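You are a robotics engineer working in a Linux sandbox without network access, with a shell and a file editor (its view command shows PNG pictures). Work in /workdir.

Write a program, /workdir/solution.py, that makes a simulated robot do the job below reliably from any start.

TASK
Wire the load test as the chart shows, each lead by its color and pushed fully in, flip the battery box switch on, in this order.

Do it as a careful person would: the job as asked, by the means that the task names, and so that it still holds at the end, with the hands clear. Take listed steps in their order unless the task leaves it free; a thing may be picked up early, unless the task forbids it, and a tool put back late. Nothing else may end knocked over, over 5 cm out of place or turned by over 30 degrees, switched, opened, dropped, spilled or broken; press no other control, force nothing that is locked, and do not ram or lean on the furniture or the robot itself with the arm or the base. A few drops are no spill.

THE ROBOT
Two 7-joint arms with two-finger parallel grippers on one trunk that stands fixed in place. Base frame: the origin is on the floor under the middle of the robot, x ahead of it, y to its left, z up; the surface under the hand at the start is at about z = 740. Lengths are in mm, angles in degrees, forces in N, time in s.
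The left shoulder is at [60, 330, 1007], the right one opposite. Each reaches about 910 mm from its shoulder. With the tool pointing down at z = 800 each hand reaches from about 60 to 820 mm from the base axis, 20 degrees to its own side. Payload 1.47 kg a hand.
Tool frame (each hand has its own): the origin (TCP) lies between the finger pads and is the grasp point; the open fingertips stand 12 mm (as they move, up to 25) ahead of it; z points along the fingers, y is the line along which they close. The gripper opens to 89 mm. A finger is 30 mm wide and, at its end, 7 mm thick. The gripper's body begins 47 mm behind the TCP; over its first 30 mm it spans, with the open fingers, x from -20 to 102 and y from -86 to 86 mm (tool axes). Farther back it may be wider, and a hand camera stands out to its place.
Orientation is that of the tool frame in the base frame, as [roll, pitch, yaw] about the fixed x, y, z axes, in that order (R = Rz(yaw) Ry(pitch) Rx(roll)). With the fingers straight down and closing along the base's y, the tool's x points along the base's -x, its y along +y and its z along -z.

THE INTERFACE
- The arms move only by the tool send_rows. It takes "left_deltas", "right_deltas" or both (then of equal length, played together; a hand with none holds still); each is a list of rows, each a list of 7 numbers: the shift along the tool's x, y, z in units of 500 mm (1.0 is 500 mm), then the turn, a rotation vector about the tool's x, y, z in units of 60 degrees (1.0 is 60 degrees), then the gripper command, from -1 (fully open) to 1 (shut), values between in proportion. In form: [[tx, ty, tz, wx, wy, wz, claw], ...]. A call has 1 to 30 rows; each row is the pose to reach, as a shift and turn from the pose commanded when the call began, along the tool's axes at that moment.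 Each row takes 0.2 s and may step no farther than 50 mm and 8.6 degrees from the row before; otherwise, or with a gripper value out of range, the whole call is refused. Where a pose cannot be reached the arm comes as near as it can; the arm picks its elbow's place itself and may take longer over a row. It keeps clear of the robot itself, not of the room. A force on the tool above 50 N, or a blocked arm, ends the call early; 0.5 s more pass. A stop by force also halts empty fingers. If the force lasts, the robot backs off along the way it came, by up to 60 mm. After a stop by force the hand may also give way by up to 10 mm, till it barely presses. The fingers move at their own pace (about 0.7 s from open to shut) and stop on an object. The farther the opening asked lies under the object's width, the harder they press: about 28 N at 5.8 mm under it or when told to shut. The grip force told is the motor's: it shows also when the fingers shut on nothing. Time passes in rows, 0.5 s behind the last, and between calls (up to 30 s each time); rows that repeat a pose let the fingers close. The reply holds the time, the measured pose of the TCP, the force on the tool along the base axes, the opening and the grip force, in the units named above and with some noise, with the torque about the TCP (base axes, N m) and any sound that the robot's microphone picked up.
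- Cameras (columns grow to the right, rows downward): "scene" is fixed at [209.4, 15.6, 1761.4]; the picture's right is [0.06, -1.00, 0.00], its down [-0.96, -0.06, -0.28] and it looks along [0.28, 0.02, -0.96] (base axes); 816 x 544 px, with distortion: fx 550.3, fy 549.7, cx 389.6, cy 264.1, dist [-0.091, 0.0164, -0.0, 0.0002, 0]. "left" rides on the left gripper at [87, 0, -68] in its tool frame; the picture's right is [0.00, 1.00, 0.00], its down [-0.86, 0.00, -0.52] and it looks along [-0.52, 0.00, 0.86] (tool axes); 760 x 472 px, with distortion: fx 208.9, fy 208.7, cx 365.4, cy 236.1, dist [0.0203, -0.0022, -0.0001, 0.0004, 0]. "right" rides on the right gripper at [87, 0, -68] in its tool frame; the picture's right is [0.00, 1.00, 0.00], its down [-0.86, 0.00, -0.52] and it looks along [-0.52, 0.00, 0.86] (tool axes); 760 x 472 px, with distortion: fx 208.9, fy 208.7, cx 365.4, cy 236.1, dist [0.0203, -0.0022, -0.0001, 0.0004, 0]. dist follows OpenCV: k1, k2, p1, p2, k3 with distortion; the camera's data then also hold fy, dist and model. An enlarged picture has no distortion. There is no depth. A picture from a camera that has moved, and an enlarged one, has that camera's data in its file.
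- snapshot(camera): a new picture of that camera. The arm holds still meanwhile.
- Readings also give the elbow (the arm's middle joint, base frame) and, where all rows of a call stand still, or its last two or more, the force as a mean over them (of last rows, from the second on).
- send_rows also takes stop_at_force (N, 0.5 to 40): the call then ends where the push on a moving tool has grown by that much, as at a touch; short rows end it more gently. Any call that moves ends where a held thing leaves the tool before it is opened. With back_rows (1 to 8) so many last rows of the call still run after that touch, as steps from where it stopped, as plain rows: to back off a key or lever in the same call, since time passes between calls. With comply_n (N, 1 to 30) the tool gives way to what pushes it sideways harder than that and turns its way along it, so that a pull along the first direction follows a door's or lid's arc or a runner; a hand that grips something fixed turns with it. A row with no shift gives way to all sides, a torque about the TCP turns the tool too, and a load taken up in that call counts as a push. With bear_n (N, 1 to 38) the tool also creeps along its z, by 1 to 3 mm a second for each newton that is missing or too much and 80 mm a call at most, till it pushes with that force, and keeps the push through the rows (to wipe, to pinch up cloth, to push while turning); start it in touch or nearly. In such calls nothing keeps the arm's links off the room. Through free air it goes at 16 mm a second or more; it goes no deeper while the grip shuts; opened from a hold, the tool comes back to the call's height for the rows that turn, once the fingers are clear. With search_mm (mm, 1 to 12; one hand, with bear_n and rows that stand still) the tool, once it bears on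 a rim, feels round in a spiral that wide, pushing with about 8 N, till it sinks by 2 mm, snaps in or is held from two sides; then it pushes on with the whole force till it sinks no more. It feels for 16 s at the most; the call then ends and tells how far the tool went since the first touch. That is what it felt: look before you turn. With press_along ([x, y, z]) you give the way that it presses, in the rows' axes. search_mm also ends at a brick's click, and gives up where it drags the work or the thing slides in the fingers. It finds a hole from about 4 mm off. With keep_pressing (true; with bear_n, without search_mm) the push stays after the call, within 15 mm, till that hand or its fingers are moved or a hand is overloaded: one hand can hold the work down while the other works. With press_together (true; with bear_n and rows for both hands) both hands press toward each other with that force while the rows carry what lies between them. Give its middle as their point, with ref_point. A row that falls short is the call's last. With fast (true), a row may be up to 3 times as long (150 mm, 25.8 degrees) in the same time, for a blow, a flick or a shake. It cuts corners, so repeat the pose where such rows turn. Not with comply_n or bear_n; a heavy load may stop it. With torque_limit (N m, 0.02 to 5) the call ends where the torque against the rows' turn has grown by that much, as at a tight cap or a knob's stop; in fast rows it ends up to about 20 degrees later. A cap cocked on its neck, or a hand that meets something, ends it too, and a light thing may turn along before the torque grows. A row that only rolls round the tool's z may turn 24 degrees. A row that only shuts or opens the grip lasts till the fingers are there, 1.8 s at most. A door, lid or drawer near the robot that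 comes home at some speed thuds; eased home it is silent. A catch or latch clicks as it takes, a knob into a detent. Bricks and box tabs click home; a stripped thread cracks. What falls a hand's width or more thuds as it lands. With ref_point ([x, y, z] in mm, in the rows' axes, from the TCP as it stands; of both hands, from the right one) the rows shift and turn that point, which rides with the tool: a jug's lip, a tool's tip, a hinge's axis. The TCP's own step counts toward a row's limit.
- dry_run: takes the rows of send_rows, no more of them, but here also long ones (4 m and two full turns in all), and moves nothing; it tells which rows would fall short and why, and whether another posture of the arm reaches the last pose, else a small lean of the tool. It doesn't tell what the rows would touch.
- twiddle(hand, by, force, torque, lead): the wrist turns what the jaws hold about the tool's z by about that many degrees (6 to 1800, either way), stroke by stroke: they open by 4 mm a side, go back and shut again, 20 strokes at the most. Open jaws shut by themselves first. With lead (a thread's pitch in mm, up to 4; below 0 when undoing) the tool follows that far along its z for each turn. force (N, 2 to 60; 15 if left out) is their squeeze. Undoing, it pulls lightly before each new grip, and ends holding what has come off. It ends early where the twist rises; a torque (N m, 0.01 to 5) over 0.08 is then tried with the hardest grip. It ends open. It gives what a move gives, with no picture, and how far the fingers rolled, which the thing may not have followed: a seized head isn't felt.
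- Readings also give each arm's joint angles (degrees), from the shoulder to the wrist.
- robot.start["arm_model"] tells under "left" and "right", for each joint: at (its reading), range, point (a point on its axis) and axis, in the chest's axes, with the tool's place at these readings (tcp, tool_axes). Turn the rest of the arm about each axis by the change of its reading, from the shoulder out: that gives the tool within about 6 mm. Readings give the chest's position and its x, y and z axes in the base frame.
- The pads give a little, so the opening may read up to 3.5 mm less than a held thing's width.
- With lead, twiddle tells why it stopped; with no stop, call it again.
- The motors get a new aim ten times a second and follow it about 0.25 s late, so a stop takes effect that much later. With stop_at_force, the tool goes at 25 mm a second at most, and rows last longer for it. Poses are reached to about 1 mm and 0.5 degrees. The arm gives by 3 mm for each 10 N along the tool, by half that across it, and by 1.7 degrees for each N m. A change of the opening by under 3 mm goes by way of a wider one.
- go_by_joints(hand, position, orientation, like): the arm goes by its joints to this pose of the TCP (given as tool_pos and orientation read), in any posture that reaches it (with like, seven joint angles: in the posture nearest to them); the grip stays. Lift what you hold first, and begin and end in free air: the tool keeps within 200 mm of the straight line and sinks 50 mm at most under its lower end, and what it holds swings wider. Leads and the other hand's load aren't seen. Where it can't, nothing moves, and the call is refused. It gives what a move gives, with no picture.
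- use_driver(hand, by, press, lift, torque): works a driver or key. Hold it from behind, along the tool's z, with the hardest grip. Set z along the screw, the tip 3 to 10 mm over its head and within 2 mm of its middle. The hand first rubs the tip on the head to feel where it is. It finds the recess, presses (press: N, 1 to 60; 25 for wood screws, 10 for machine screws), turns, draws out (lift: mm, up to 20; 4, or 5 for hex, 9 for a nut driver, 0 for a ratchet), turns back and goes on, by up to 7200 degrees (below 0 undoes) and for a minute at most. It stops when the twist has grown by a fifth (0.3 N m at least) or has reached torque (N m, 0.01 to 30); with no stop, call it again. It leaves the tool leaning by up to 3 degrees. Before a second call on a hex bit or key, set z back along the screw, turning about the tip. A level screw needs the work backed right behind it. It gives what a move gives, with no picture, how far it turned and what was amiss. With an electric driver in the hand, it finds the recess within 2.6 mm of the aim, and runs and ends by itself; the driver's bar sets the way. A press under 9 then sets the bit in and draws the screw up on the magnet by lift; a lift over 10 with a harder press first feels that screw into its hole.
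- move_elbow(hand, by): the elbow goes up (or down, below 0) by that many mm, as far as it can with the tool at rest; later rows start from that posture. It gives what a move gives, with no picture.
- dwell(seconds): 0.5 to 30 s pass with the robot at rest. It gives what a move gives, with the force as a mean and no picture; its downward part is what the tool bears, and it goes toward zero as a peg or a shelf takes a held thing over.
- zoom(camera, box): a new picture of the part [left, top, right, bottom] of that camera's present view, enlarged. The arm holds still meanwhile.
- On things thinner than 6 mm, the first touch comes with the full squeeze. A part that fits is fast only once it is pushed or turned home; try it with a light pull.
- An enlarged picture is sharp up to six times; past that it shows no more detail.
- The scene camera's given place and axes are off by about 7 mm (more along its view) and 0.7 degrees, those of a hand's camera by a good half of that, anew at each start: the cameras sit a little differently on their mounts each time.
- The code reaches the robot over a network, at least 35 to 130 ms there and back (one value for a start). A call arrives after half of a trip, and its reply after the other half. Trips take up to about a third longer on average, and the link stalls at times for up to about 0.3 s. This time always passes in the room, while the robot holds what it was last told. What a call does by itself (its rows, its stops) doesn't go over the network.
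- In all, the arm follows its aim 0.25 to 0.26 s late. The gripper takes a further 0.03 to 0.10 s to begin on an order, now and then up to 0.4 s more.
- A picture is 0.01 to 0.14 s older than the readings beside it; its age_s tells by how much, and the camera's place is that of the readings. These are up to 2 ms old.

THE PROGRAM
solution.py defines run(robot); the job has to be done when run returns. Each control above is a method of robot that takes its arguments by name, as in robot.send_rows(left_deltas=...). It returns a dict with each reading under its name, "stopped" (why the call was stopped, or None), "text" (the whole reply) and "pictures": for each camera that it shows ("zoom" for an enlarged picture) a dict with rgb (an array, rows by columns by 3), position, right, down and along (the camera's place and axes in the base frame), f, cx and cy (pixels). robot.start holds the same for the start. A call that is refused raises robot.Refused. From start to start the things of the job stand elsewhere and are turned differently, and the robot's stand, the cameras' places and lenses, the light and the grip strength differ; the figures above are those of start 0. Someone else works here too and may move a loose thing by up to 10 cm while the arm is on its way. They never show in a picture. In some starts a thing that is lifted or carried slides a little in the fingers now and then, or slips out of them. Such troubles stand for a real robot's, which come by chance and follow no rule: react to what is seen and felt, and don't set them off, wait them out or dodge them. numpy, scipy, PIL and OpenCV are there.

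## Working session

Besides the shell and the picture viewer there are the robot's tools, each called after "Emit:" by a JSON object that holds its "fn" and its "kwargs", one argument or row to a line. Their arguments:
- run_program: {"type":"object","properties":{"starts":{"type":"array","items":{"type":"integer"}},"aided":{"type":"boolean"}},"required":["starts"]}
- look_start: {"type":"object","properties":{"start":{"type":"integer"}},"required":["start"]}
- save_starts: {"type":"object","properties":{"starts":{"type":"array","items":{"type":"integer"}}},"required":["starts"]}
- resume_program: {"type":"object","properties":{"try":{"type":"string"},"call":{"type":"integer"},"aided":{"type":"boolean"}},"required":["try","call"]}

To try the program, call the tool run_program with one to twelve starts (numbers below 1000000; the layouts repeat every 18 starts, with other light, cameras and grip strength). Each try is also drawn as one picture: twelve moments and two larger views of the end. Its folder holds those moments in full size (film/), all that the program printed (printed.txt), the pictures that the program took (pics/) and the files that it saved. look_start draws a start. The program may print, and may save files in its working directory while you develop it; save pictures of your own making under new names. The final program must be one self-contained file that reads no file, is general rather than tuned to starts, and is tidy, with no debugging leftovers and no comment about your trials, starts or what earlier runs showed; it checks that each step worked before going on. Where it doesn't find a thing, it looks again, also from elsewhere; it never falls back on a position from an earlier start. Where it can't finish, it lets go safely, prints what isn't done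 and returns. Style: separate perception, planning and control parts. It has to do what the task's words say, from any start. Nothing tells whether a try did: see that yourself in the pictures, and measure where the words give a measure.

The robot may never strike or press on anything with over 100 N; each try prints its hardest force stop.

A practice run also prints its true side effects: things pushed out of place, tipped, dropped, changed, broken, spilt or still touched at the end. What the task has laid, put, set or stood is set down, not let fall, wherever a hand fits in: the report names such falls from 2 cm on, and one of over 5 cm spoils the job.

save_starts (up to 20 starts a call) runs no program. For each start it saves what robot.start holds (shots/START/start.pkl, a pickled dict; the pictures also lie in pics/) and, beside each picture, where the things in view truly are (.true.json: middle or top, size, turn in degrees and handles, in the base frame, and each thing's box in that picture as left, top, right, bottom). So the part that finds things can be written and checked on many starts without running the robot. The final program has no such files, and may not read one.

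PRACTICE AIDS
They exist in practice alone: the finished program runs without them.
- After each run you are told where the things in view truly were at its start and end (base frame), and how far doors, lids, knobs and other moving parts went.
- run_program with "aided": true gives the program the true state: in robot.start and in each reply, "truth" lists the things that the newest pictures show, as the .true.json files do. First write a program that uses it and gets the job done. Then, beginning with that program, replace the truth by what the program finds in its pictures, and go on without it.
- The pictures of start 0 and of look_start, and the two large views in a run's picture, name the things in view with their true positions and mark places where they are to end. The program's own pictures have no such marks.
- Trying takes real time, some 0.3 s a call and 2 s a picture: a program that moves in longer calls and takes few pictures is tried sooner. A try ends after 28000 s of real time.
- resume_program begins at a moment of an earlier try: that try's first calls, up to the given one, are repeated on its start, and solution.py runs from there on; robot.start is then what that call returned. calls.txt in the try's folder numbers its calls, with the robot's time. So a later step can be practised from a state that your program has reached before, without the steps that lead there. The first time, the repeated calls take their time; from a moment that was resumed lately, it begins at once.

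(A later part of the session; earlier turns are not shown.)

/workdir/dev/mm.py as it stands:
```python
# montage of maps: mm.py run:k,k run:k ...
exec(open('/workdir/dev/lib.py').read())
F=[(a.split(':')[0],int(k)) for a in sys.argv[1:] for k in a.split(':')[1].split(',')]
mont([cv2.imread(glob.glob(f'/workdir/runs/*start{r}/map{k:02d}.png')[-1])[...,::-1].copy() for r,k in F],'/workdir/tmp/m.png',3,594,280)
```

```bash
cd /workdir && cat src/00_head.py src/21_plan.py
```

```text
"""Wire the converter load test as its chart shows, then switch the battery box on.

Lengths are in mm, angles in degrees, forces in N.  The parts of this file:
  1. the job and the measures of its things
  2. perception: pictures in, places out
  3. planning: places in, choices out
  4. control: the motions, and the checks that follow each of them
"""
from dataclasses import dataclass, replace
from itertools import permutations, product

import cv2
import numpy as np
from scipy import ndimage
from scipy.optimize import least_squares
from scipy.spatial.transform import Rotation

# ======================================================================================
# 1. The job and the measures of its things
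# ======================================================================================

# The boxes, from the left, and their sockets, from the left, with the colour of each.
SOCKETS = {
    "battery": (("+", "red"), ("-", "black")),
    "ammeter": (("IN", "red"), ("OUT", "yellow")),
    "converter": (("IN-", "black"), ("IN+", "red"), ("OUT+", "red"), ("OUT-", "black")),
    "load": (("+", "red"), ("-", "black")),
}
CHART = {
    "red": (("battery", "+"), ("ammeter", "IN")),
    "black": (("battery", "-"), ("converter", "IN-")),
    "yellow": (("ammeter", "OUT"), ("converter", "IN+")),
    "orange": (("converter", "OUT+"), ("load", "+")),
    "blue": (("converter", "OUT-"), ("load", "-")),
}
COLOUR_OF = {socket: colour for colour, sockets in CHART.items() for socket in sockets}
BOX_WIDTH = {"battery": 113.0, "ammeter": 98.0, "converter": 168.0, "load": 108.0}
BOX_GAP = 25.0              # about this much lies between two boxes
SOCKET_PITCH = 40.0
SOCKET_HEIGHT = 42.0        # over the table
SWITCH_HEIGHT = 87.0
ROCKER_ARM, ROCKER_DOWN = 11.0, 88.4            # where its right end, ON, is pressed, and how high that then lies
HOLE_RING, DISC_RADIUS = 2.8, 7.9

# A plug, measured from its middle toward its pin.
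PLUG_TAIL, PLUG_FRONT, PIN_TIP, PLUG_RADIUS = -27.0, 11.0, 27.0, 5.5
PLUG_PROFILE = ((-27.1, -27.0, -17.1, -17.0), (2.0, 2.6, 4.4, PLUG_RADIUS))     # its radius along it
PIN_LENGTH = PIN_TIP - PLUG_FRONT
CABLE_LENGTH = 340.0
TRACK_STEP = 4.0            # a cable is traced in such steps

TABLE = 740.0
UP = np.array([0.0, 0.0, 1.0])
SIDE = {"left": 1.0, "right": -1.0}
FULL_GAP = 89.0
FINGER_WIDTH, FINGER_REACH = 30.0, 25.2         # the tips of nearly shut fingers stand this far ahead of the TCP
TOOL_TILT = 8.0                                 # keeps the gripper's body off the boxes
TOOL_ROLL = {("battery", "-"): -12.0, ("converter", "IN-"): 18.0}       # and off the tall ammeter beside these
HOVER = 120.0                                   # a hand comes down on a plug from this height
BOX_LEEWAY = 44.0                               # no box is pushed farther from its place
GATE = 60.0                                     # a plug is lined up this far short of its seat
EDGE_MARGIN = 92.0                              # no plug is laid nearer to the table's edge
CLUTTER_HEIGHT = 56.0                           # of the other things on the table
HAND_CAMERA = np.array([87.0, 0.0, -68.0])      # in the tool's frame


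def heading(yaw, pitch=0.0):
    """The unit vector that points to this side and this much upward."""
    yaw, pitch = np.radians([yaw, pitch])
    return np.array([np.cos(yaw) * np.cos(pitch), np.sin(yaw) * np.cos(pitch), np.sin(pitch)])


def yaw_of(vector):
    return float(np.degrees(np.arctan2(vector[1], vector[0])))


def wrap(angle):
    return (angle + 180.0) % 360.0 - 180.0


def norm(vector):
    return np.linalg.norm(vector, axis=-1)


def tool_axes(yaw, tilt, roll=0.0):
    """A tool that points down, its camera looking toward yaw, its fingers tilted forward."""
    lean = Rotation.from_euler("ZXY", [yaw, roll, -tilt], degrees=True).as_matrix()
    return lean @ np.diag([-1.0, 1.0, -1.0])


def turn_matrix(rotation_vector):
    return cv2.Rodrigues(np.radians(np.asarray(rotation_vector, float)))[0]


def turn_vector(matrix):
    return Rotation.from_matrix(matrix).as_rotvec(degrees=True)


def raised(pose, height):
    return pose[0] + UP * height, pose[1]


def between(start, end, stride, swing=7.0):
    """Poses on the straight way from start to end, no more than stride and swing apart."""
    shift, turn = end[0] - start[0], turn_vector(start[1].T @ end[1])
    count = int(max(1, np.ceil(norm(shift) / stride), np.ceil(norm(turn) / swing)))
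    return [(start[0] + shift * part, start[1] @ turn_matrix(turn * part))
            for part in np.arange(1, count + 1) / count]


@dataclass(eq=False)
class Grasp:
    """A hold on a plug, or on the cable behind it; along tells where, from the plug's middle."""
    plug: Plug
    along: float
    place: np.ndarray
    yaw: float
    opening: float
    tilt: float
    roll: float = 0.0

    @property
    def on_cable(self):
        return self.along < PLUG_TAIL

    @property
    def pose(self):
        axes = tool_axes(self.yaw, self.tilt, self.roll)
        place = self.place - axes[:, 2] * (FINGER_REACH - 4.0)
        return place + UP * max(0.0, TABLE - lowest_point((place, axes))), axes

    @property
    def held(self):
        """The plug as it lies once the fingers have shut: they turn it their way."""
        if self.on_cable:
            return self.plug
        centre = self.place - self.along * heading(self.yaw, self.plug.pitch)
        return Plug(self.plug.colour, centre, self.yaw, self.plug.pitch)

    def carrying(self, goal, roll=0.0):
        """The tool's pose that brings the plug to a goal."""
        place, axes = self.pose
        turned = tool_axes(self.yaw + goal.yaw - self.held.yaw, self.tilt, roll)
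        return goal.centre + turned @ axes.T @ (place - self.held.centre), turned


@dataclass
class Move:
    """A plug goes into a socket or, with none named, to a better place on the table."""
    hand: str
    grasp: Grasp
    goal: Plug
    socket: tuple
    posture: np.ndarray     # the arm's joints as it hovers over the plug
    back: float             # how far the plug is first drawn back, from under another lead
    lift: float             # how high the fingertips then go

    @property
    def roll(self):
        return TOOL_ROLL.get(self.socket, 0.0)

    @property
    def begins_in_hole(self):
        return self.socket is not None and norm(self.grasp.plug.centre - self.goal.centre) < PIN_LENGTH + 4


def lowest_point(pose):
    """The height of the lower corner of the fingertips."""
    place, axes = pose
    return place[2] + FINGER_REACH * axes[2, 2] - FINGER_WIDTH / 2 * abs(axes[2, 0])


def gripper_points(pose, opening):
    """Points on the underside of the gripper and of its camera."""
    flanks = [(x, side * (opening / 2 + out), FINGER_REACH - rise) for x in (-17, 0, 17) for side in (-1, 0, 1)
              for out, rise in ((8, 0), (18, 42), (36, 54), (54, 68), (60, 90))]
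    camera = [(x, y, -50) for x in (70, 110) for y in (-22, 22)]
    return pose[0] + np.array(flanks + camera) @ pose[1].T


def seated_plug(boxes, colour, socket, out=0.0):
    """The plug as it sits in a socket, or this far out of it."""
    box = boxes[socket[0]]
    return Plug(colour, box.socket(socket[1]) - box.inward * (PLUG_FRONT + out), box.yaw)


def distance_to_patch(points, place, yaw, half_length, half_width):
    """How far each point lies from a rectangle, as seen from above."""
    offsets = points - place
    along, across = np.abs(offsets @ heading(yaw)) - half_length, np.abs(offsets @ heading(yaw + 90)) - half_width
    return np.hypot(along.clip(0), across.clip(0)) + np.maximum(along, across).clip(None, 0)


def beside_way(points, start, end, half_width):
    """The points that lie beside the straight way between two places, as seen from above."""
    return points[distance_to_patch(points, (start + end) / 2, yaw_of(end - start), norm((end - start)[:2]) / 2, half_width) < 0]


def passes_over(cloud, start, end):
    """Whether a plug that goes from start to end has to pass over a lead."""
    return np.any(beside_way(cloud, start, end, 2.0)[:, 2] < TABLE + 2 * PLUG_RADIUS)


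def height_to_clear(obstacles, places, half_width):
    """How high over the table one must be to pass over all that lies on the way through some places."""
    return 8 + max(beside_way(obstacles, start, end, half_width)[:, 2].max(initial=TABLE) - TABLE
                   for start, end in zip(places, places[1:]))


class Planner:
    """Chooses the next move, so that no lead comes to lie on a plug that is still to be taken."""

    def __init__(self, boxes, relief, loose, wired, posture_for, history):
        self.boxes, self.relief, self.loose, self.wired = boxes, relief, loose, wired
        self.posture_for, self.history = posture_for, history
        self.clouds = {colour: relief.cloud(colour) for colour in CHART}
        for plug in loose + [seated_plug(boxes, COLOUR_OF[socket], socket) for socket in wired]:
            along = np.arange(PLUG_TAIL, PIN_TIP + 1, 2)
            flank = np.outer(np.where(along > PLUG_FRONT, 2, np.interp(along, *PLUG_PROFILE)), heading(plug.yaw + 90))
            self.clouds[plug.colour] = np.concatenate([self.clouds[plug.colour], plug.at(along) + flank,
                                                       plug.at(along) - flank])
        self.loops = {colour: self._loop(colour) for colour in CHART}
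        self.tracks = {plug: relief.trace(plug, 190) for plug in loose}
        self.covers = {plug: self._covers(plug) for plug in loose}
        self.grasps = {plug: self._grasps(plug) for plug in loose}

    # -- What lies in the way

    def _loop(self, colour):
        """The line that a lead will take once both its plugs are in."""
        left, right = (seated_plug(self.boxes, colour, socket) for socket in CHART[colour])
        part = np.linspace(0, 1, 40)[:, None]
        weights = np.hstack([(1 - part) ** 3, 3 * part * (1 - part) ** 2, 3 * part ** 2 * (1 - part), part ** 3])
        for bulge in range(60, 260, 4):
            bow = weights @ [left.at(PLUG_TAIL), left.at(PLUG_TAIL - bulge), right.at(PLUG_TAIL - bulge), right.at(PLUG_TAIL)]
            if norm(np.diff(bow, axis=0)).sum() > CABLE_LENGTH - 12:
                break
        return np.float32([point[:2] for point in (left.at(PLUG_FRONT), *bow, right.at(PLUG_FRONT))])

    def _covers(self, plug):
        """The other leads that lie on a plug's cable, each with the step of the track at which it first does."""
        covers = {}
        for step in self.relief.breaks(plug.colour, self.tracks[plug]):
            gap, colour = min((norm((cloud - self.tracks[plug][step][0])[:, :2]).min(initial=99), colour)
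                              for colour, cloud in self.clouds.items() if colour != plug.colour)
            if gap < 3:
                covers.setdefault(colour, step)
        return covers

    def _other_ends(self, plug):
        """The plug at the other end of the lead, as a list that is empty where it doesn't show."""
        return ([other for other in self.loose if other.colour == plug.colour and other is not plug]
                + [seated_plug(self.boxes, plug.colour, socket) for socket in self.wired & set(CHART[plug.colour])])

    def clearance(self, colour, plug):
        """By how much a lead, once wired, would leave a plug free; below 0 it lies round it or too close."""
        return min(-cv2.pointPolygonTest(self.loops[colour], tuple(plug.at(along)[:2]), True) - gap
                   for along, gap in ((-20.0, 19), (0.0, 19), (PIN_TIP, 0)))

    def sweeps(self, colour, plug):
        """Whether a lead would pass over a plug on the way to its sockets."""
        hull = cv2.convexHull(np.float32(np.concatenate([self.loops[colour], self.clouds[colour][:, :2]])))
        return cv2.pointPolygonTest(hull, tuple(plug.centre[:2]), False) > 0

    def obstacles(self, plug, own_length=40.0):
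        """Points on all leads, but for this plug and so much of the cable behind it."""
        own = np.array([*plug.at(np.arange(PLUG_TAIL - 8, PIN_TIP, 3))]
                       + [place for place, _ in self.tracks[plug][:int(own_length / TRACK_STEP)]])
        cloud = self.clouds[plug.colour]
        rest = cloud[norm(cloud[:, None, :2] - own[None, :, :2]).min(axis=1) > 9.5]
        return np.concatenate([rest, [[0.0, 0.0, TABLE]]] + [self.clouds[c] for c in CHART if c != plug.colour])

    def has_headroom(self, pose, opening):
        """Whether the gripper stays clear of the boxes and of the other things on the table."""
        points = gripper_points(pose, opening)
        if np.any(self.relief.at(self.relief.clutter, points) & (points[:, 2] < TABLE + CLUTTER_HEIGHT)):
            return False
        return all(distance_to_patch(points, box.middle + 50 * box.inward, box.yaw, 50, BOX_WIDTH[name] / 2).min() > 4
                   for name, box in self.boxes.items())

    # -- Holds

    def _grasps(self, plug):
        """The holds for which the fingers have room, the best first.

        A plug that points far to one side may be taken askew, which spares the wrist some of the turn."""
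        tilt = TOOL_TILT + np.clip(plug.pitch, -8, 0)
        holds = [Grasp(plug, along, plug.at(along), plug.yaw, opening, tilt)
                 for along in np.arange(-23.0, 18.0, 3) for opening in (18.0, 14.5)]
        holds += [Grasp(plug, -8.0, plug.at(-8.0), plug.yaw - np.sign(plug.yaw) * skew, 18 + 0.55 * skew, tilt)
                  for skew in (12.0, 24.0) if abs(plug.yaw) > 35]
        holds += [Grasp(plug, PLUG_TAIL - TRACK_STEP * (index + 1), place, yaw, 11.0, 0.0)
                  for index, (place, yaw) in enumerate(self.tracks[plug]) if index >= 3 and index % 2]
        rated, obstacles = [], self.obstacles(plug)
        for hold in holds:
            if hold.on_cable:
                obstacles = self.obstacles(plug, PLUG_TAIL - hold.along + 36)
            rise = (obstacles[:, 2] - hold.place[2]).clip(0)
            free = distance_to_patch(obstacles - np.outer(rise, -hold.pose[1][:, 2]), hold.place, hold.yaw,
                                     FINGER_WIDTH / 2, hold.opening / 2 + 7 + 0.12 * rise)
            free = free[obstacles[:, 2] > min(hold.place[2] - 13, TABLE + 20) - 0.1].min(initial=99)
            if free > 1.0 and self.has_headroom(hold.pose, hold.opening) and self.history.allows(hold):
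                skew = abs(wrap(hold.held.yaw - plug.yaw))
                rated.append((0.25 * abs(hold.along + 8) - min(free, 4) - 0.6 * (hold.opening > 15) + skew / 2, hold))
        return [hold for _, hold in sorted(rated, key=lambda pair: pair[0])]

    def firm_grasps(self, plug):
        """The holds that leave the pin's end of the plug free and will stand the push."""
        return [hold for hold in self.grasps[plug] if -14 <= hold.along <= -5 and plug.centre[2] < TABLE + 10]

    # -- The order of the work

    def pairs(self, colour):
        """The loose plugs of a lead that may go in next, each with its socket, the best first.

        A plug should neither pass over its twin nor drag it along, nor should the legs end up crossed."""
        plugs = sorted((plug for plug in self.loose if plug.colour == colour), key=lambda plug: -plug.at(-40.0)[1])
        seats = {socket: seated_plug(self.boxes, colour, socket) for socket in CHART[colour] if socket not in self.wired}
        rated = []
        for (rank, plug), (place, socket) in product(enumerate(plugs), enumerate(seats)):
            cost = norm(seats[socket].centre - plug.centre) / 1000
            for twin in plugs[:rank] + plugs[rank + 1:]:
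                passes = (1 - 2 * rank) * (seats[socket].centre[1] - twin.centre[1]) < 25
                drag = norm(seats[socket].at(PLUG_TAIL) - twin.at(PLUG_TAIL)) - (CABLE_LENGTH - 65)
                cost += 20 * passes + 1.5 * (rank != place) + max(drag, 0) / 12
            rated.append((cost, plug, socket))
        rated.sort(key=lambda choice: choice[0])
        return [(plug, socket) for cost, plug, socket in rated if cost < rated[0][0] + 3]

    def orders(self):
        """The best order of the leads for each lead that could come next, the best first."""
        colours = [colour for colour in CHART if self.pairs(colour)]
        harm = {(colour, plug): 1.0 if self.clearance(colour, plug) < 0 else 0.6 * self.sweeps(colour, plug)
                for colour in colours for plug in self.loose}
        start = {colour: 2.5 * (not self.firm_grasps(self.pairs(colour)[0][0]))
                 + 1.2 * sum(not self.firm_grasps(plug) for plug in self.loose if plug.colour == colour)
                 - 5 * any(socket in self.wired for socket in CHART[colour]) for colour in colours}

        def cost(order):
            harms = [[harm[colour, plug] for colour in order[:order.index(plug.colour)]] for plug in self.loose]
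            buried = any(colour in order for plug in self.loose if plug.colour == order[0] for colour in self.covers[plug])
            return start[order[0]] + 4 * buried + sum(0.7 * max(each, default=0) + 0.3 * sum(each) for each in harms)

        best = {}
        for order in sorted(permutations(colours), key=cost) if colours else ():
            best.setdefault(order[0], order)
        return list(best.values())

    # -- Moves

    def _doable(self, grasp, goal, lift, socket=None, back=0.0):
        """The move, once for each hand that can do it, the handier first."""
        lean = (grasp.place[1] + goal.centre[1]) / 2 + 2 * wrap(grasp.yaw)
        taking, leaving = grasp.pose, grasp.carrying(goal, TOOL_ROLL.get(socket, 0.0))
        for hand in sorted(SIDE, key=lambda name: -SIDE[name] * lean):
            posture = self.posture_for(hand, [raised(taking, HOVER), taking, (leaving[0] + 12 * goal.axis, leaving[1])])
            if posture is not None:
                yield Move(hand, grasp, goal, socket, posture, back, float(lift))

    def insertions(self, plug, socket):
        goal, obstacles = seated_plug(self.boxes, plug.colour, socket), self.obstacles(plug, 190)
        above = obstacles[(distance_to_patch(obstacles, plug.at(PIN_TIP - 7), plug.yaw, 14, 5) < 0)
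                          & (obstacles[:, 2] > plug.at(PIN_TIP)[2] + 2)]
        back = float(np.max((plug.at(PIN_TIP + 9) - above) @ plug.axis, initial=0.0))
        for grasp in self.firm_grasps(plug):
            lift = max(height_to_clear(obstacles, [grasp.place, goal.at(-GATE), goal.at(-PIN_LENGTH)], 19),
                       height_to_clear(obstacles, [plug.at(PIN_TIP), goal.at(PIN_TIP - GATE)], 6) - 4)
            yield from self._doable(grasp, goal, np.clip(lift, SOCKET_HEIGHT, 60), socket, back)

    def _spots(self, plug, earlier):
        """Free places for a plug, with a cost for each; the loops of the earlier leads should miss them.

        A plug springs back a little when it is let go, so a wide berth is worth a longer way.
        Far to the side of its twin, it would swing round."""
        relief, obstacles = self.relief, self.obstacles(plug, 190)[::3]
        ends = self._other_ends(plug)
        twins = [end for end in ends if end in self.loose]
        done = [colour for colour in CHART if all(socket in self.wired for socket in CHART[colour])]
        face = min(box.middle[0] for box in self.boxes.values())
        yaw = float(np.clip(plug.yaw, -30, 30))
        ahead, aside = heading(yaw), heading(yaw + 90)
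        for x, y in product(np.arange(relief.edge + EDGE_MARGIN, face - 70, 8), plug.centre[1] + np.arange(-160, 161, 8)):
            spot = Plug(plug.colour, np.array([x, y, TABLE + PLUG_RADIUS]), yaw)
            berth = min([self.clearance(colour, spot) for colour in earlier], default=99)
            if (berth < 4 or relief.at(relief.room, spot.centre) < 55
                    or any(norm(end.at(PLUG_TAIL) - spot.at(PLUG_TAIL)) > CABLE_LENGTH - 90 for end in ends)
                    or any((spot.centre - twin.centre) @ aside * np.sign((plug.centre - twin.centre) @ aside) < 36
                           for twin in twins)):
                continue
            free, way = distance_to_patch(obstacles, spot.centre, yaw, 28, 16).min(), spot.centre - plug.centre
            if free > 4 and norm(way[:2]) > 20:
                yield (abs(way @ ahead) + 1.5 * abs(way @ aside) + 3 * max(0, 20 - free) + 4 * max(0, 22 - berth)
                       + 3 * sum(max(0, abs(end.centre[1] - y) - 150) for end in ends)
                       + 120 * any(self.clearance(colour, spot) < 0 for colour in done)), spot

    def shifts(self, plug, earlier=()):
        """Moves that lay a plug where it can be taken later; it doesn't pass over a lead that lies on its own."""
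        obstacles = self.obstacles(plug, 190)
        over = obstacles[distance_to_patch(obstacles, plug.at(-10.0), plug.yaw, 37, 3) < 0]
        pinned = np.sum(over[:, 2] > plug.centre[2] + 3) > 2
        spots = [spot for _, spot in sorted(self._spots(plug, earlier), key=lambda pair: pair[0])]
        for grasp in self.grasps[plug]:
            stays_low = pinned or grasp.on_cable
            goals = self._drags(grasp, spots) if grasp.on_cable else (spot for spot in spots if not any(
                passes_over(self.clouds[colour], plug.centre, spot.centre) for colour in self.covers[plug]))
            tries = 0
            for goal in goals:
                end = grasp.carrying(goal)
                lift = height_to_clear(obstacles, [grasp.place, end[0] + end[1][:, 2] * FINGER_REACH], 19)
                if stays_low and lift > 15 + grasp.place[2] - plug.centre[2] or not self.has_headroom(end, grasp.opening):
                    continue
                yield from self._doable(grasp, goal, lift if stays_low else max(lift, 18.0))
                tries += 1
                if tries > 5:
                    break

    def _drags(self, grasp, spots):
        """The spots to which a plug can be drawn by its cable, without the rest of it coming taut."""
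        plug, slack = grasp.plug, CABLE_LENGTH - (PLUG_TAIL - grasp.along) - 45
        backward, spread = yaw_of(grasp.place - plug.centre), 100 if grasp.along > -70 else 35
        for spot in spots:
            shift = spot.centre - plug.centre
            if norm(shift) > 25 and abs(wrap(yaw_of(shift) - backward)) < spread and all(
                    norm(grasp.place + shift - end.at(PLUG_TAIL)) < slack for end in self._other_ends(plug)):
                yield Plug(plug.colour, spot.centre, plug.yaw)

    def untwists(self):
        """Moves that part two leads that are wound round each other: the upper plug goes back over the lower."""
        for upper, lower in permutations(self.loose, 2):
            if lower.colour not in self.covers[upper] or upper.colour not in self.covers[lower]:
                continue
            *free_part, (pivot, _) = self.tracks[upper][:self.covers[upper][lower.colour] + 1]
            crossing = self.tracks[lower][self.covers[lower][upper.colour]][0]
            if self.history.shifts[upper.colour] >= 5 or all(norm((place - crossing)[:2]) > 9 for place, _ in free_part):
                continue
            line = self.tracks[lower][:self.covers[lower][upper.colour]]
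            line += [(lower.at(along), lower.yaw) for along in np.arange(PLUG_TAIL, 150, TRACK_STEP)]
            obstacles = self.obstacles(upper, 190)
            for offset, part in product((26, 23, 20, 34, 75), (0.92, 0.8, 0.65)):
                place, yaw = min(line, key=lambda step: abs(norm(step[0] - pivot) - part * norm(upper.centre - pivot)))
                aside = heading(yaw + 90) * np.sign((place - upper.centre) @ heading(yaw + 90))
                spot = Plug(upper.colour, np.array([*(place + offset * aside)[:2], TABLE + PLUG_RADIUS]), yaw)
                for grasp in self.grasps[upper]:
                    if (not grasp.on_cable and self.has_headroom(grasp.carrying(spot), grasp.opening)
                            and distance_to_patch(obstacles, spot.at(grasp.along), yaw, 16, grasp.opening / 2 + 7).min() > 1):
                        yield from self._doable(grasp, spot, 36.0)

    def fetches(self):
        """Moves that draw in a lead whose second plug doesn't show, as when it hangs over the table's edge."""
        for colour, sockets in CHART.items():
            if len(self.wired & set(sockets)) != 1 or any(plug.colour == colour for plug in self.loose):
                continue
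            side = -1 if sockets[0] in self.wired else 1
            first = seated_plug(self.boxes, colour, sockets[side > 0])
            self.tracks[first] = self.relief.trace(first, CABLE_LENGTH - 40)
            holds = [hold for hold in self._grasps(first) if hold.along < -150 and self.relief.at(self.relief.room, hold.place) > 22]
            for grasp, turn in product(sorted(holds, key=lambda hold: hold.along), (-70 * side, 70 * side, -35 * side)):
                place = first.at(-125.0) - np.sign(turn) * 110 * heading(first.yaw + 90)
                centre = place + turn_matrix(UP * turn) @ (first.centre - grasp.place)
                goal = Plug(colour, np.array([*centre[:2], first.centre[2]]), first.yaw + turn)
                if self.history.shifts[colour] < 12 and norm((place - grasp.place)[:2]) > 50 \
                        and self.has_headroom(grasp.carrying(goal), grasp.opening):
                    lift = height_to_clear(self.obstacles(first, CABLE_LENGTH), [grasp.place, place], 19)
                    yield from self._doable(grasp, goal, max(lift, 25.0))

    def pushes(self, plug, socket):
        """Moves that push a plug home whose pin is in its hole."""
        for along in (-9.0, -13.0):
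            grasp = Grasp(plug, along, plug.at(along), plug.yaw, 22.0, TOOL_TILT, TOOL_ROLL.get(socket, 0.0))
            if self.history.allows(grasp, 3.0):
                yield from self._doable(grasp, seated_plug(self.boxes, plug.colour, socket), SOCKET_HEIGHT, socket)

    def moves(self, half_in):
        """All moves that lead on, the best first; half_in tells which sockets have a plug that isn't home."""
        for socket, plug in half_in.items():
            yield from self.pushes(plug, socket)
        yield from self.untwists()
        yield from self.fetches()
        orders = self.orders()
        for careful in (True, False):
            for order in orders:
                first = order[0]
                in_the_way = [plug for plug in self.loose if plug.colour != first and self.clearance(first, plug) < 0]
                for plug in in_the_way if careful else ():
                    if self.history.shifts[plug.colour] < 4:
                        yield from self.shifts(plug, order[:order.index(plug.colour)])
                for plug, socket in self.pairs(first):
                    yield from self.insertions(plug, socket)
                for plug, _ in self.pairs(first):
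                    if not careful or self.history.shifts[first] < 6:
                        yield from self.shifts(plug)


class History:
    """What has been tried, so that a hold that failed isn't tried over and over."""

    def __init__(self):
        self.failed = []
        self.shifts = dict.fromkeys(CHART, 0)
        self.rounds = self.blanks = 0

    def begin(self, move):
        self.failed.append(move.grasp)

    def finish(self, move):
        self.failed.remove(move.grasp)
        self.shifts[move.goal.colour] += move.socket is None

    def allows(self, grasp, nearness=7.0):
        return sum(norm(grasp.plug.centre - other.plug.centre) < 5 and abs(grasp.along - other.along) < nearness
                   and abs(wrap(grasp.yaw - other.yaw)) < 7 for other in self.failed) < 2
```

```bash
cd /workdir && cat src/39_run.py src/32_work.py src/31_eyes.py
```

```text
class Job:
    """The whole job, step by step."""

    ROUNDS = 48

    def __init__(self, robot):
        self.robot = robot
        self.hands = {name: Hand(robot, name) for name in SIDE}
        self.lookout = Lookout(robot, self.hands)
        self.history = History()
        self.wired = set()          # the sockets whose plugs are home
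        self.switched_on = False

    def _posture_for(self, name, poses):
        return self.hands[name].arm.posture_for(self.hands[name].joints, poses)

    def _attempt(self, title, step, *arguments):
        """Do a step and tell whether it worked; if not, say why and take the hands out of the way."""
        try:
            step(*arguments)
            return True
        except (Setback, self.robot.Refused) as trouble:
            print(f"{title}: {trouble}")
            self._clear_hands()
            return False

    def _clear_hands(self):
        for hand in self.hands.values():
            try:
                self.lookout.park(hand)
            except (Setback, self.robot.Refused) as trouble:
                print(f"clearing the hands: {trouble}")

    def _inspect(self):
        """Strike off the plugs that are no longer home; give those that stick in their holes."""
        plugs, boxes = self.lookout.inspect(self.wired), self.lookout.boxes
        out = {socket: (seated_plug(boxes, plug.colour, socket).centre - plug.centre) @ plug.axis
               for socket, plug in plugs.items()}
        print("inspect", {k: round(float(v), 1) for k, v in out.items()})
        self.wired = {socket for socket in self.wired if out.get(socket, PIN_LENGTH) < 2.3}
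        return {socket: plug for socket, plug in plugs.items() if socket not in self.wired}

    def _next_move(self, in_doubt):
        """Look, from other places too while a plug is missing or nothing can be done, and choose a move."""
        half_in = {}
        for look in range(3):
            relief = self.lookout.survey(heading(180 * look + 50 * self.history.rounds) * 30 * (look > 0))
            if look == (0 if in_doubt else 1) and self.history.rounds > 1:
                half_in = self._inspect()
            boxes, taken = self.lookout.boxes, self.wired | set(half_in)
            loose = relief.loose_plugs([seated_plug(boxes, COLOUR_OF[socket], socket) for socket in taken])
            print("loose", [(p.colour, (p.centre - self.lookout.centre).round().tolist(), round(p.yaw), round(p.pitch), round(float(p.q), 2)) for p in loose])
            planner = Planner(boxes, relief, loose, taken, self._posture_for, self.history)
            move = next(planner.moves(half_in), None) if look or len(loose) + len(taken) == len(COLOUR_OF) else None
            note(self, planner, move)
            if move:
                return move
        self.history.blanks += 1
        raise Setback("no plug was found that can be taken")

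    def _advance(self, in_doubt):
        move = self._next_move(in_doubt)
        hand = self.hands[move.hand]
        self.history.begin(move)
        Handler(hand, self.lookout, move).carry_out()
        self.history.finish(move)
        if move.socket:
            self.wired.add(move.socket)
        self.lookout.park(hand)
        if hand.has_heard("pop"):
            raise Setback("a plug was heard coming out")

    def _confirm(self):
        self.lookout.survey()
        self._inspect()
        if self.wired != set(COLOUR_OF):
            raise Setback("not every plug is home")

    def _wire(self):
        smooth = True
        while self.history.rounds < self.ROUNDS and self.history.blanks < 3:
            self.history.rounds += 1
            if self.wired != set(COLOUR_OF):
                smooth = self._attempt("wiring", self._advance, not smooth)
            elif self._attempt("checking", self._confirm):
                return True
            else:
                smooth = False
        return False

    def _switch_on(self):
        hand = self.hands["left"]
        press_rocker(hand, self.lookout.find_rocker(hand), self.lookout.boxes["battery"])
        self.switched_on = True

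    def do(self):
        if any(self._attempt("finding the boxes", self.lookout.find_boxes) for _ in range(2)) and self._wire():
            any(self._attempt("switching on", self._switch_on) for _ in range(3))
        self._clear_hands()

    def report(self):
        for name, label in sorted(set(COLOUR_OF) - self.wired):
            print(f"Not done: the {COLOUR_OF[name, label]} plug is not in {name} {label}.")
        print("Done: all ten plugs are in, and the switch is on." if self.switched_on else "Not done: the switch is not on.")


def run(robot):
    job = Job(robot)
    job.do()
    job.report()
class Handler:
    """Carries out one move with one hand."""

    GUARD = 2.5     # a lead that pulls harder than this has caught on something

    def __init__(self, hand, lookout, move):
        self.hand, self.boxes, self.homes, self.move = hand, lookout.boxes, lookout.homes, move
        self.grasp = move.grasp
        self.held = None        # the plug's middle and axis, in the tool's frame
        self.in_hole = move.begins_in_hole

    def _guarded(self, *poses, stride=5.0, **options):
        self.hand.go(*poses, stride=stride, stop_at_force=self.GUARD, **options)

    def _between_fingers(self):
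        place, axes = self.hand.pose
        return self.hand.zoom(place + np.array([[-18, 20, 24], [-18, -20, 24]]) @ axes.T)

    def _plug_in_hand(self):
        """Where the held plug should be now."""
        place, axes = self.hand.pose
        centre, axis = place + axes @ self.held[0], axes @ self.held[1]
        return Plug(self.grasp.plug.colour, centre, yaw_of(axis), float(np.degrees(np.arcsin(axis[2]))))

    def _hold(self, plug):
        place, axes = self.hand.pose
        self.held = axes.T @ (plug.centre - place), axes.T @ plug.axis

    def _bringing(self, goal, out):
        """The tool's pose that has the held plug level, this far short of a goal."""
        tilt = np.degrees(np.arctan2(self.held[1][2], -self.held[1][0]))
        axes = tool_axes(goal.yaw, tilt, self.move.roll)
        return goal.at(-out) - axes @ self.held[0], axes

    def approach(self):
        """Come to rest over the plug and look at it closely; it must still lie where it was seen."""
        hand, grasp = self.hand, self.grasp
        usual = hand.arm.follow(hand.joints, [raised(grasp.pose, HOVER)])
        if usual is None or np.abs(usual - self.move.posture).max() > 5:
            hand.take_posture(raised(grasp.pose, HOVER + 60), self.move.posture)
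            print("   posture", self.move.posture.round(), hand.joints)
        hand.go(raised(grasp.pose, HOVER), raised(grasp.pose, 70), opening=grasp.opening, rest=1)
        self._guarded(raised(grasp.pose, 52), rest=2)
        hand.aim = hand.pose
        view = hand.zoom(grasp.place + np.outer((-40, 50), heading(grasp.yaw)))
        if self.in_hole:
            plug = plug_in_socket(view, self.move.goal)
        else:
            leads = LeadView(view, hand.fingers + [box.bulk for box in self.boxes.values()], close=True)
            plug = lead_at(leads, grasp.plug, grasp.place, grasp.yaw) if grasp.on_cable else plug_near(leads, grasp.plug)
        print("   close", plug and (plug.centre - grasp.plug.centre, round(wrap(plug.yaw - grasp.plug.yaw), 1)))
        if plug is None or norm(plug.centre - grasp.plug.centre) > 6 or abs(wrap(plug.yaw - grasp.plug.yaw)) > 8:
            raise Setback("the lead is no longer where it was seen")
        if not (grasp.on_cable or self.in_hole):
            self.grasp = replace(grasp, plug=plug, place=plug.at(grasp.along), yaw=grasp.yaw + plug.yaw - grasp.plug.yaw)

    def take(self):
        """Lower the fingers round the plug, feel that nothing lies under them, and shut them."""
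        hand, grasp = self.hand, self.grasp
        if lowest_point(grasp.pose) > TABLE + 2.5:
            self._guarded(grasp.pose, rest=1)
        else:
            self._guarded(raised(grasp.pose, 9))
            hand.move(raised(grasp.pose, -5), stride=1.5, stop_at_force=self.GUARD)
            print("   touch", round(lowest_point(hand.pose) - TABLE, 1), hand.force)
            if lowest_point(hand.pose) > TABLE + 1.8:
                raise Setback("something lies under a finger")
            hand.go(hand.shifted(UP * (0.7 if grasp.on_cable else 1.2)))
        hand.go(opening=0, rest=1)
        print("   gap", hand.gap, round(wrap(grasp.yaw - grasp.plug.yaw)))
        if not (1.0 < hand.gap < 9.5 if grasp.on_cable else 8.5 < hand.gap < 12.5):
            raise Setback(f"the fingers shut to {hand.gap:.1f} mm")
        self._hold(grasp.held if grasp.on_cable or self.in_hole else replace(grasp.held, yaw=yaw_of(-hand.pose[1][:, 0])))
        if self.move.socket and not self.in_hole:
            plug = held_plug(self._between_fingers(), self._plug_in_hand())
            if plug is None or norm(plug.centre - grasp.held.centre) > 4:
                raise Setback("the plug doesn't sit well in the fingers")
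            self._hold(plug)

    def _carry(self, *poses):
        """Lift the fingertips to the move's height and bring them over the poses."""
        start = self.hand.shifted(-self.move.back * heading(self.grasp.yaw))
        up, *over = (raised(end, TABLE + self.move.lift - lowest_point(end)) for end in (start, *poses))
        self._guarded(start, up if up[0][2] > start[0][2] else start, *over, stride=20, rest=1)

    def lay(self):
        self._carry(self.grasp.carrying(self.move.goal))

    def line_up(self):
        """Bring the pin before its hole, and see both; give the plug's seat as this camera has it."""
        hand, seat = self.hand, self.move.goal
        self._carry(self._bringing(seat, GATE), self._bringing(seat, PIN_LENGTH + 12))
        self._guarded(self._bringing(seat, PIN_LENGTH + 12), rest=2)
        hand.aim = hand.pose
        view, expected = self._between_fingers(), self._plug_in_hand()
        plug = held_plug(view, expected)
        hole = find_socket(view, seat.at(PLUG_FRONT), heading(seat.yaw + 90))
        print("   line up", None if plug is None else plug.centre - expected.centre, None if hole is None else hole - seat.at(PLUG_FRONT), hand.gap)
        if plug is None or norm(plug.centre - expected.centre) > 3.5:
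            raise Setback("the plug has shifted in the fingers")
        if hole is None:
            raise Setback("the socket isn't where it was seen")
        self._hold(plug)
        return Plug(seat.colour, view.slide(hole, seat.centre) - seat.axis * PLUG_FRONT, seat.yaw)

    def _short_of(self, seat):
        return (seat.centre - self._plug_in_hand().centre) @ seat.axis

    def _push_on(self, seat):
        return -self.hand.force @ seat.axis

    def enter(self, seat):
        """Set the pin into the hole, feeling for it if need be."""
        hand = self.hand
        hand.go(self._bringing(seat, PIN_LENGTH + 3), stride=3)
        hand.go(hand.shifted(seat.axis * 8.5), stride=2, rest=2)
        print("   a", round(self._short_of(seat), 1), hand.force)
        if self._short_of(seat) > PIN_LENGTH - 3.3 and self._push_on(seat) > 4:
            touch = self._short_of(seat)
            hand.move(rest=1, bear_n=10, search_mm=5, press_along=(hand.aim[1].T @ seat.axis).tolist())
            print("   s", round(self._short_of(seat), 1), hand.force, hand.reading["stopped"])
            if self._short_of(seat) > touch - 1.8:
                raise Setback("the pin didn't find its hole")
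        self.in_hole = True

    def push_home(self, seat):
        """Let the hole guide the pin in, then push till the plug snaps in.

        A box that stands free may slide first, at the most to the rail behind it."""
        hand, name = self.hand, self.move.socket[0]
        leeway = BOX_LEEWAY - (self.boxes[name].middle - self.homes[name].middle) @ seat.axis
        hand.go(hand.shifted(seat.axis * max(self._short_of(seat) - 4, 0.5)), stride=2, rest=1, comply_n=3)
        hand.aim = hand.pose
        hand.go(hand.shifted(seat.axis * (max(self._short_of(seat), 0) + 3.5)), stride=8, rest=2)
        print("   b", round(self._short_of(seat), 1), hand.force, hand.heard, hand.gap)
        while not hand.has_heard("snap") and hand.gap > 8.5 and self._push_on(seat) < 22:
            if -self._short_of(seat) > leeway:
                raise Setback("the box gives way")
            hand.go(hand.shifted(-seat.axis * 3), hand.shifted(seat.axis * 4), stride=8, rest=2)
            print("   b", round(self._short_of(seat), 1), hand.force, hand.heard, hand.gap)
        if not (hand.has_heard("snap") or self.move.begins_in_hole and self._push_on(seat) >= 22):
            raise Setback("the plug didn't snap in")
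        if self._push_on(seat) < 13:
            hand.go(hand.shifted(seat.axis * 1.5), rest=1)

    def let_go(self):
        """Open the fingers and lift them off the plug."""
        hand = self.hand
        hand.move(opening=max(self.grasp.opening, 15.0))
        hand.move(hand.shifted(-hand.aim[1][:, 2] * 55), stride=12)

    def set_down(self):
        """Put what is held on the table, clear of the boxes."""
        hand = self.hand
        place, axes = hand.aim
        face = min(box.middle[0] for box in self.boxes.values())
        if self.move.socket and lowest_point(hand.aim) > TABLE + 20 and place[0] > face - 110:
            hand.move(hand.shifted(-self.move.goal.axis * (place[0] - face + 110)), stride=5, stop_at_force=self.GUARD)
        hand.move(hand.shifted(UP * (TABLE + 1.2 - lowest_point(hand.aim))), stride=4, stop_at_force=self.GUARD)

    def carry_out(self):
        self.hand.heard.clear()
        self.approach()
        try:
            self.take()
            if self.move.socket is None:
                self.lay()
            elif self.in_hole:
                self.push_home(self.move.goal)
            else:
                seat = self.line_up()
                self.enter(seat)
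                self.push_home(seat)
        finally:
            if self.held is not None and self.hand.gap > 1.0 and not self.in_hole:
                self.set_down()
            self.let_go()


def press_rocker(hand, rocker, battery):
    """Press the rocker's ON end with the shut fingertips, then feel whether it has stayed down."""
    tip, axes = rocker - battery.leftward * ROCKER_ARM + UP * FINGER_REACH, tool_axes(battery.yaw, 0)
    hand.settle((tip + UP * 60, axes), (tip + UP * 16, axes), opening=0)
    for force in (6.0, 1.5):
        hand.move((tip - UP * 3, axes), stride=1, stop_at_force=force)
        height = lowest_point(hand.pose) - TABLE
        print("   press", round(height, 1), hand.force, hand.heard)
        hand.settle((tip + UP * 16, axes))
    if abs(height - ROCKER_DOWN) > 1.8:
        raise Setback("the switch didn't stay down")


def viewing_pose(point, yaw, tilt, distance, sight=45.0):
    """The tool's pose from which its camera sees a point this far off, sight degrees off the tool's z."""
    axes = tool_axes(yaw, tilt)
    return point - axes @ (HAND_CAMERA + distance * heading(180, 90 - sight)), axes


class Lookout:
    """Carries the hand cameras round and keeps what they have found."""

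    def __init__(self, robot, hands):
        self.robot, self.hands = robot, hands
        self.boxes, self.homes, self.prints = {}, {}, {}
        self.centre = np.mean([hand.pose[0] for hand in hands.values()], axis=0) * [1, 0, 0] + [150, 0, TABLE]

    def park(self, hand):
        """Take a hand out of the other one's way, and back into its usual posture."""
        pose = self.centre + [-150, 400 * SIDE[hand.name], 280], tool_axes(0, 0)
        clear = hand.shifted(UP * max(0.0, TABLE + 170 - hand.aim[0][2]))
        hand.go(clear, pose, opening=18, stride=45, rest=1)
        if np.abs(hand.joints - hand.arm.follow(Arm.ELBOW_OUT, [pose])).max() > 30:
            hand.take_posture(pose)

    def _sight(self, hand, guess, yaw, tilt, distance, margin=35):
        hand.settle(viewing_pose(guess.middle, guess.yaw + yaw, tilt, distance), opening=FULL_GAP)
        view = hand.zoom(guess.front(margin + 5))
        return view, find_box(view, guess, margin)

    def _search(self, hand, guesses):
        """Find a box near one of the guesses, from several sides if need be; tell how it was seen."""
        for (yaw, tilt, distance, margin), guess in product(
                ((0, 8, 290, 35), (18, 15, 300, 50), (-18, 15, 300, 50), (0, 20, 330, 90)), guesses):
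            view, found = self._sight(hand, guess, yaw, tilt, distance, margin)
            if found:
                self.boxes[guess.name] = found[0]
                self.prints[guess.name] = print_on_front(view, found[0])[0]
                return view.picture, guess.name, found[1]
        raise Setback(f"the {guesses[0].name} box was not found")

    def _battery_guesses(self):
        left = self.hands["left"]
        for place in ([380.0, 260.0, 1080.0], [420.0, 120.0, 1120.0], [420.0, 400.0, 1120.0]):
            left.settle((np.array(place), tool_axes(0, 10)))
            guesses = yellow_boxes(left.snapshot())
            if guesses:
                return guesses[:2]
        raise Setback("the battery box was not found")

    def find_boxes(self):
        """Find the four boxes, and from their sockets how each hand's camera sits."""
        for name, hand in self.hands.items():
            hand.take_posture((np.array([380.0, 260 * SIDE[name], 1080.0]), tool_axes(0, 10)))
        guesses = self._battery_guesses()
        self.centre = guesses[0].middle + [0, -220, -SOCKET_HEIGHT]
        self.park(self.hands["right"])
        names = list(SOCKETS)
        for hand, own in zip(self.hands.values(), (names[:3], names[2:])):
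            sightings, side = [], SIDE[hand.name]
            for name in own:
                if name != "battery":
                    guesses = [self.boxes.get(name) or self.boxes[names[names.index(name) - 1]].neighbour(name)]
                sightings.append(self._search(hand, guesses))
                for angle in ((30 * side, 15, 250), (-25 * side, 8, 230), (0, 8, 190)) if name == own[1] else ():
                    view, found = self._sight(hand, self.boxes[name], *angle)
                    sightings += [(view.picture, name, found[1])] if found else []
            hand.mount, fitted, rms = calibrate(sightings, self.boxes)
            print(hand.name, len(sightings), hand.mount, rms)
            self.boxes.update(fitted)
            for picture, name, _ in sightings[::-1]:
                self.prints[name] = print_on_front(View(picture, hand.mount), fitted[name])[0]
            self.park(hand)
        self.homes = dict(self.boxes)
        self.centre = np.mean([box.middle for box in self.boxes.values()], axis=0) - UP * SOCKET_HEIGHT

    def _follow_boxes(self, views):
        for name, box in self.boxes.items():
            nearest = sorted(views, key=lambda view: abs(view.place[1] - box.middle[1]))
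            for margin, view in product((25.0, 110.0), nearest[:2]):
                found, match = follow_box(view, box, self.prints[name], margin, np.arange(-21, 22, 3))
                if match > 0.28 + margin / 1000:
                    self.boxes[name] = found
                    break
            print("   box", name, found.middle, round(found.yaw, 1), round(match, 2))

    def survey(self, offset=np.zeros(3)):
        """Look the table over from six places, see where the boxes stand now, and give the relief."""
        shots = []
        for name, hand in self.hands.items():
            for back, out, tilt in ((265, 300, 6), (265, 70, 6), (120, 170, -15)):
                axes = tool_axes(0, tilt)
                eye = self.centre + [-back, out * SIDE[name], 330] + offset
                hand.go((eye - axes @ HAND_CAMERA, axes), stride=45, rest=2)
                shots.append((hand.zoom_past_fingers(), hand.fingers))
            self.park(hand)
        self._follow_boxes([view for view, _ in shots if view.place[0] < self.centre[0] - 190])
        solids = [box.bulk for box in self.boxes.values()]
        return Relief([LeadView(view, solids + fingers) for view, fingers in shots],
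                      self.centre + [-380, -430, 0], self.centre + [40, 460, 0])

    def inspect(self, expected):
        """Look down on the sockets, once more where an expected plug doesn't show; give the plug in each."""
        found = {}
        for hand, names in zip(self.hands.values(), (list(SOCKETS)[:2], list(SOCKETS)[2:])):
            for name, tilt in product(names, (-15, -5)):
                box, sockets = self.boxes[name], [(name, label) for label, _ in SOCKETS[name]]
                if tilt == -15 or any(socket in expected and socket not in found for socket in sockets):
                    hand.settle(viewing_pose(box.middle - box.inward * 20, box.yaw, tilt, 270, 20), stride=45)
                    view = hand.zoom(np.concatenate([box.front(25), box.front(25) - box.inward * 60]))
                    plugs = {socket: plug_in_socket(view, seated_plug(self.boxes, COLOUR_OF[socket], socket))
                             for socket in sockets}
                    found.update({socket: plug for socket, plug in plugs.items() if plug})
            self.park(hand)
        return found

    def find_rocker(self, hand):
        """The middle of the battery box's switch."""
        battery = self.boxes["battery"]
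        top = battery.middle + battery.inward * 25 + UP * (SWITCH_HEIGHT - SOCKET_HEIGHT)
        for tilt, distance in ((-10, 200), (0, 240), (-15, 280)):
            hand.settle(viewing_pose(top, battery.yaw, tilt, distance, 15), opening=0)
            rocker = find_switch(hand.zoom(top + np.array([[-35, -50, 0], [35, 50, 0]])), battery)
            if rocker is not None:
                return rocker
        raise Setback("the switch was not found")
```

```bash
cd /workdir && python dev/mm.py 93:0,1,2,3,4,11 && cat dev/replan.py
```

```text
# the planner's choice at the states of a run: replan.py run states
__name__,_main='x',__name__=='__main__'
exec(open('/workdir/dev/evalp.py').read())
def planner_at(L,S):
    I,boxes,R=relief_at(L,S); st=L[0]['reply']
    arms={n:Arm(st['arm_model'][n],st['chest position'],st['chest axes']) for n in SIDE}
    loose=R.loose_plugs([seated_plug(boxes,COLOUR_OF[s],s) for s in S['wired']])
    return Planner(boxes,R,loose,S['wired'],lambda n,way:arms[n].posture_for(S['joints'][n],way),History())
def say(m): return m and (m.hand,m.goal.colour,m.socket,(m.grasp.plug.centre[:2]).round().tolist(),float(m.grasp.along),m.grasp.opening,(m.goal.centre-m.grasp.plug.centre).round().tolist(),float(m.lift),m.back)
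if _main:
    run=sys.argv[1]; L=load(run); SS=states(run)
    for k in map(int,sys.argv[2].split(',')):
        t=time.time(); P=planner_at(L,SS[k]); t1=time.time()
        print(k,[(p.colour[:3],{c[:3]:int(i) for c,i in d.items()}) for p,d in P.covers.items() if d],[len(t) for t in P.tracks.values()],P.orders()[:1],say(next(P.moves({}),None)),f'{t1-t:.1f}+{time.time()-t1:.1f}')
```

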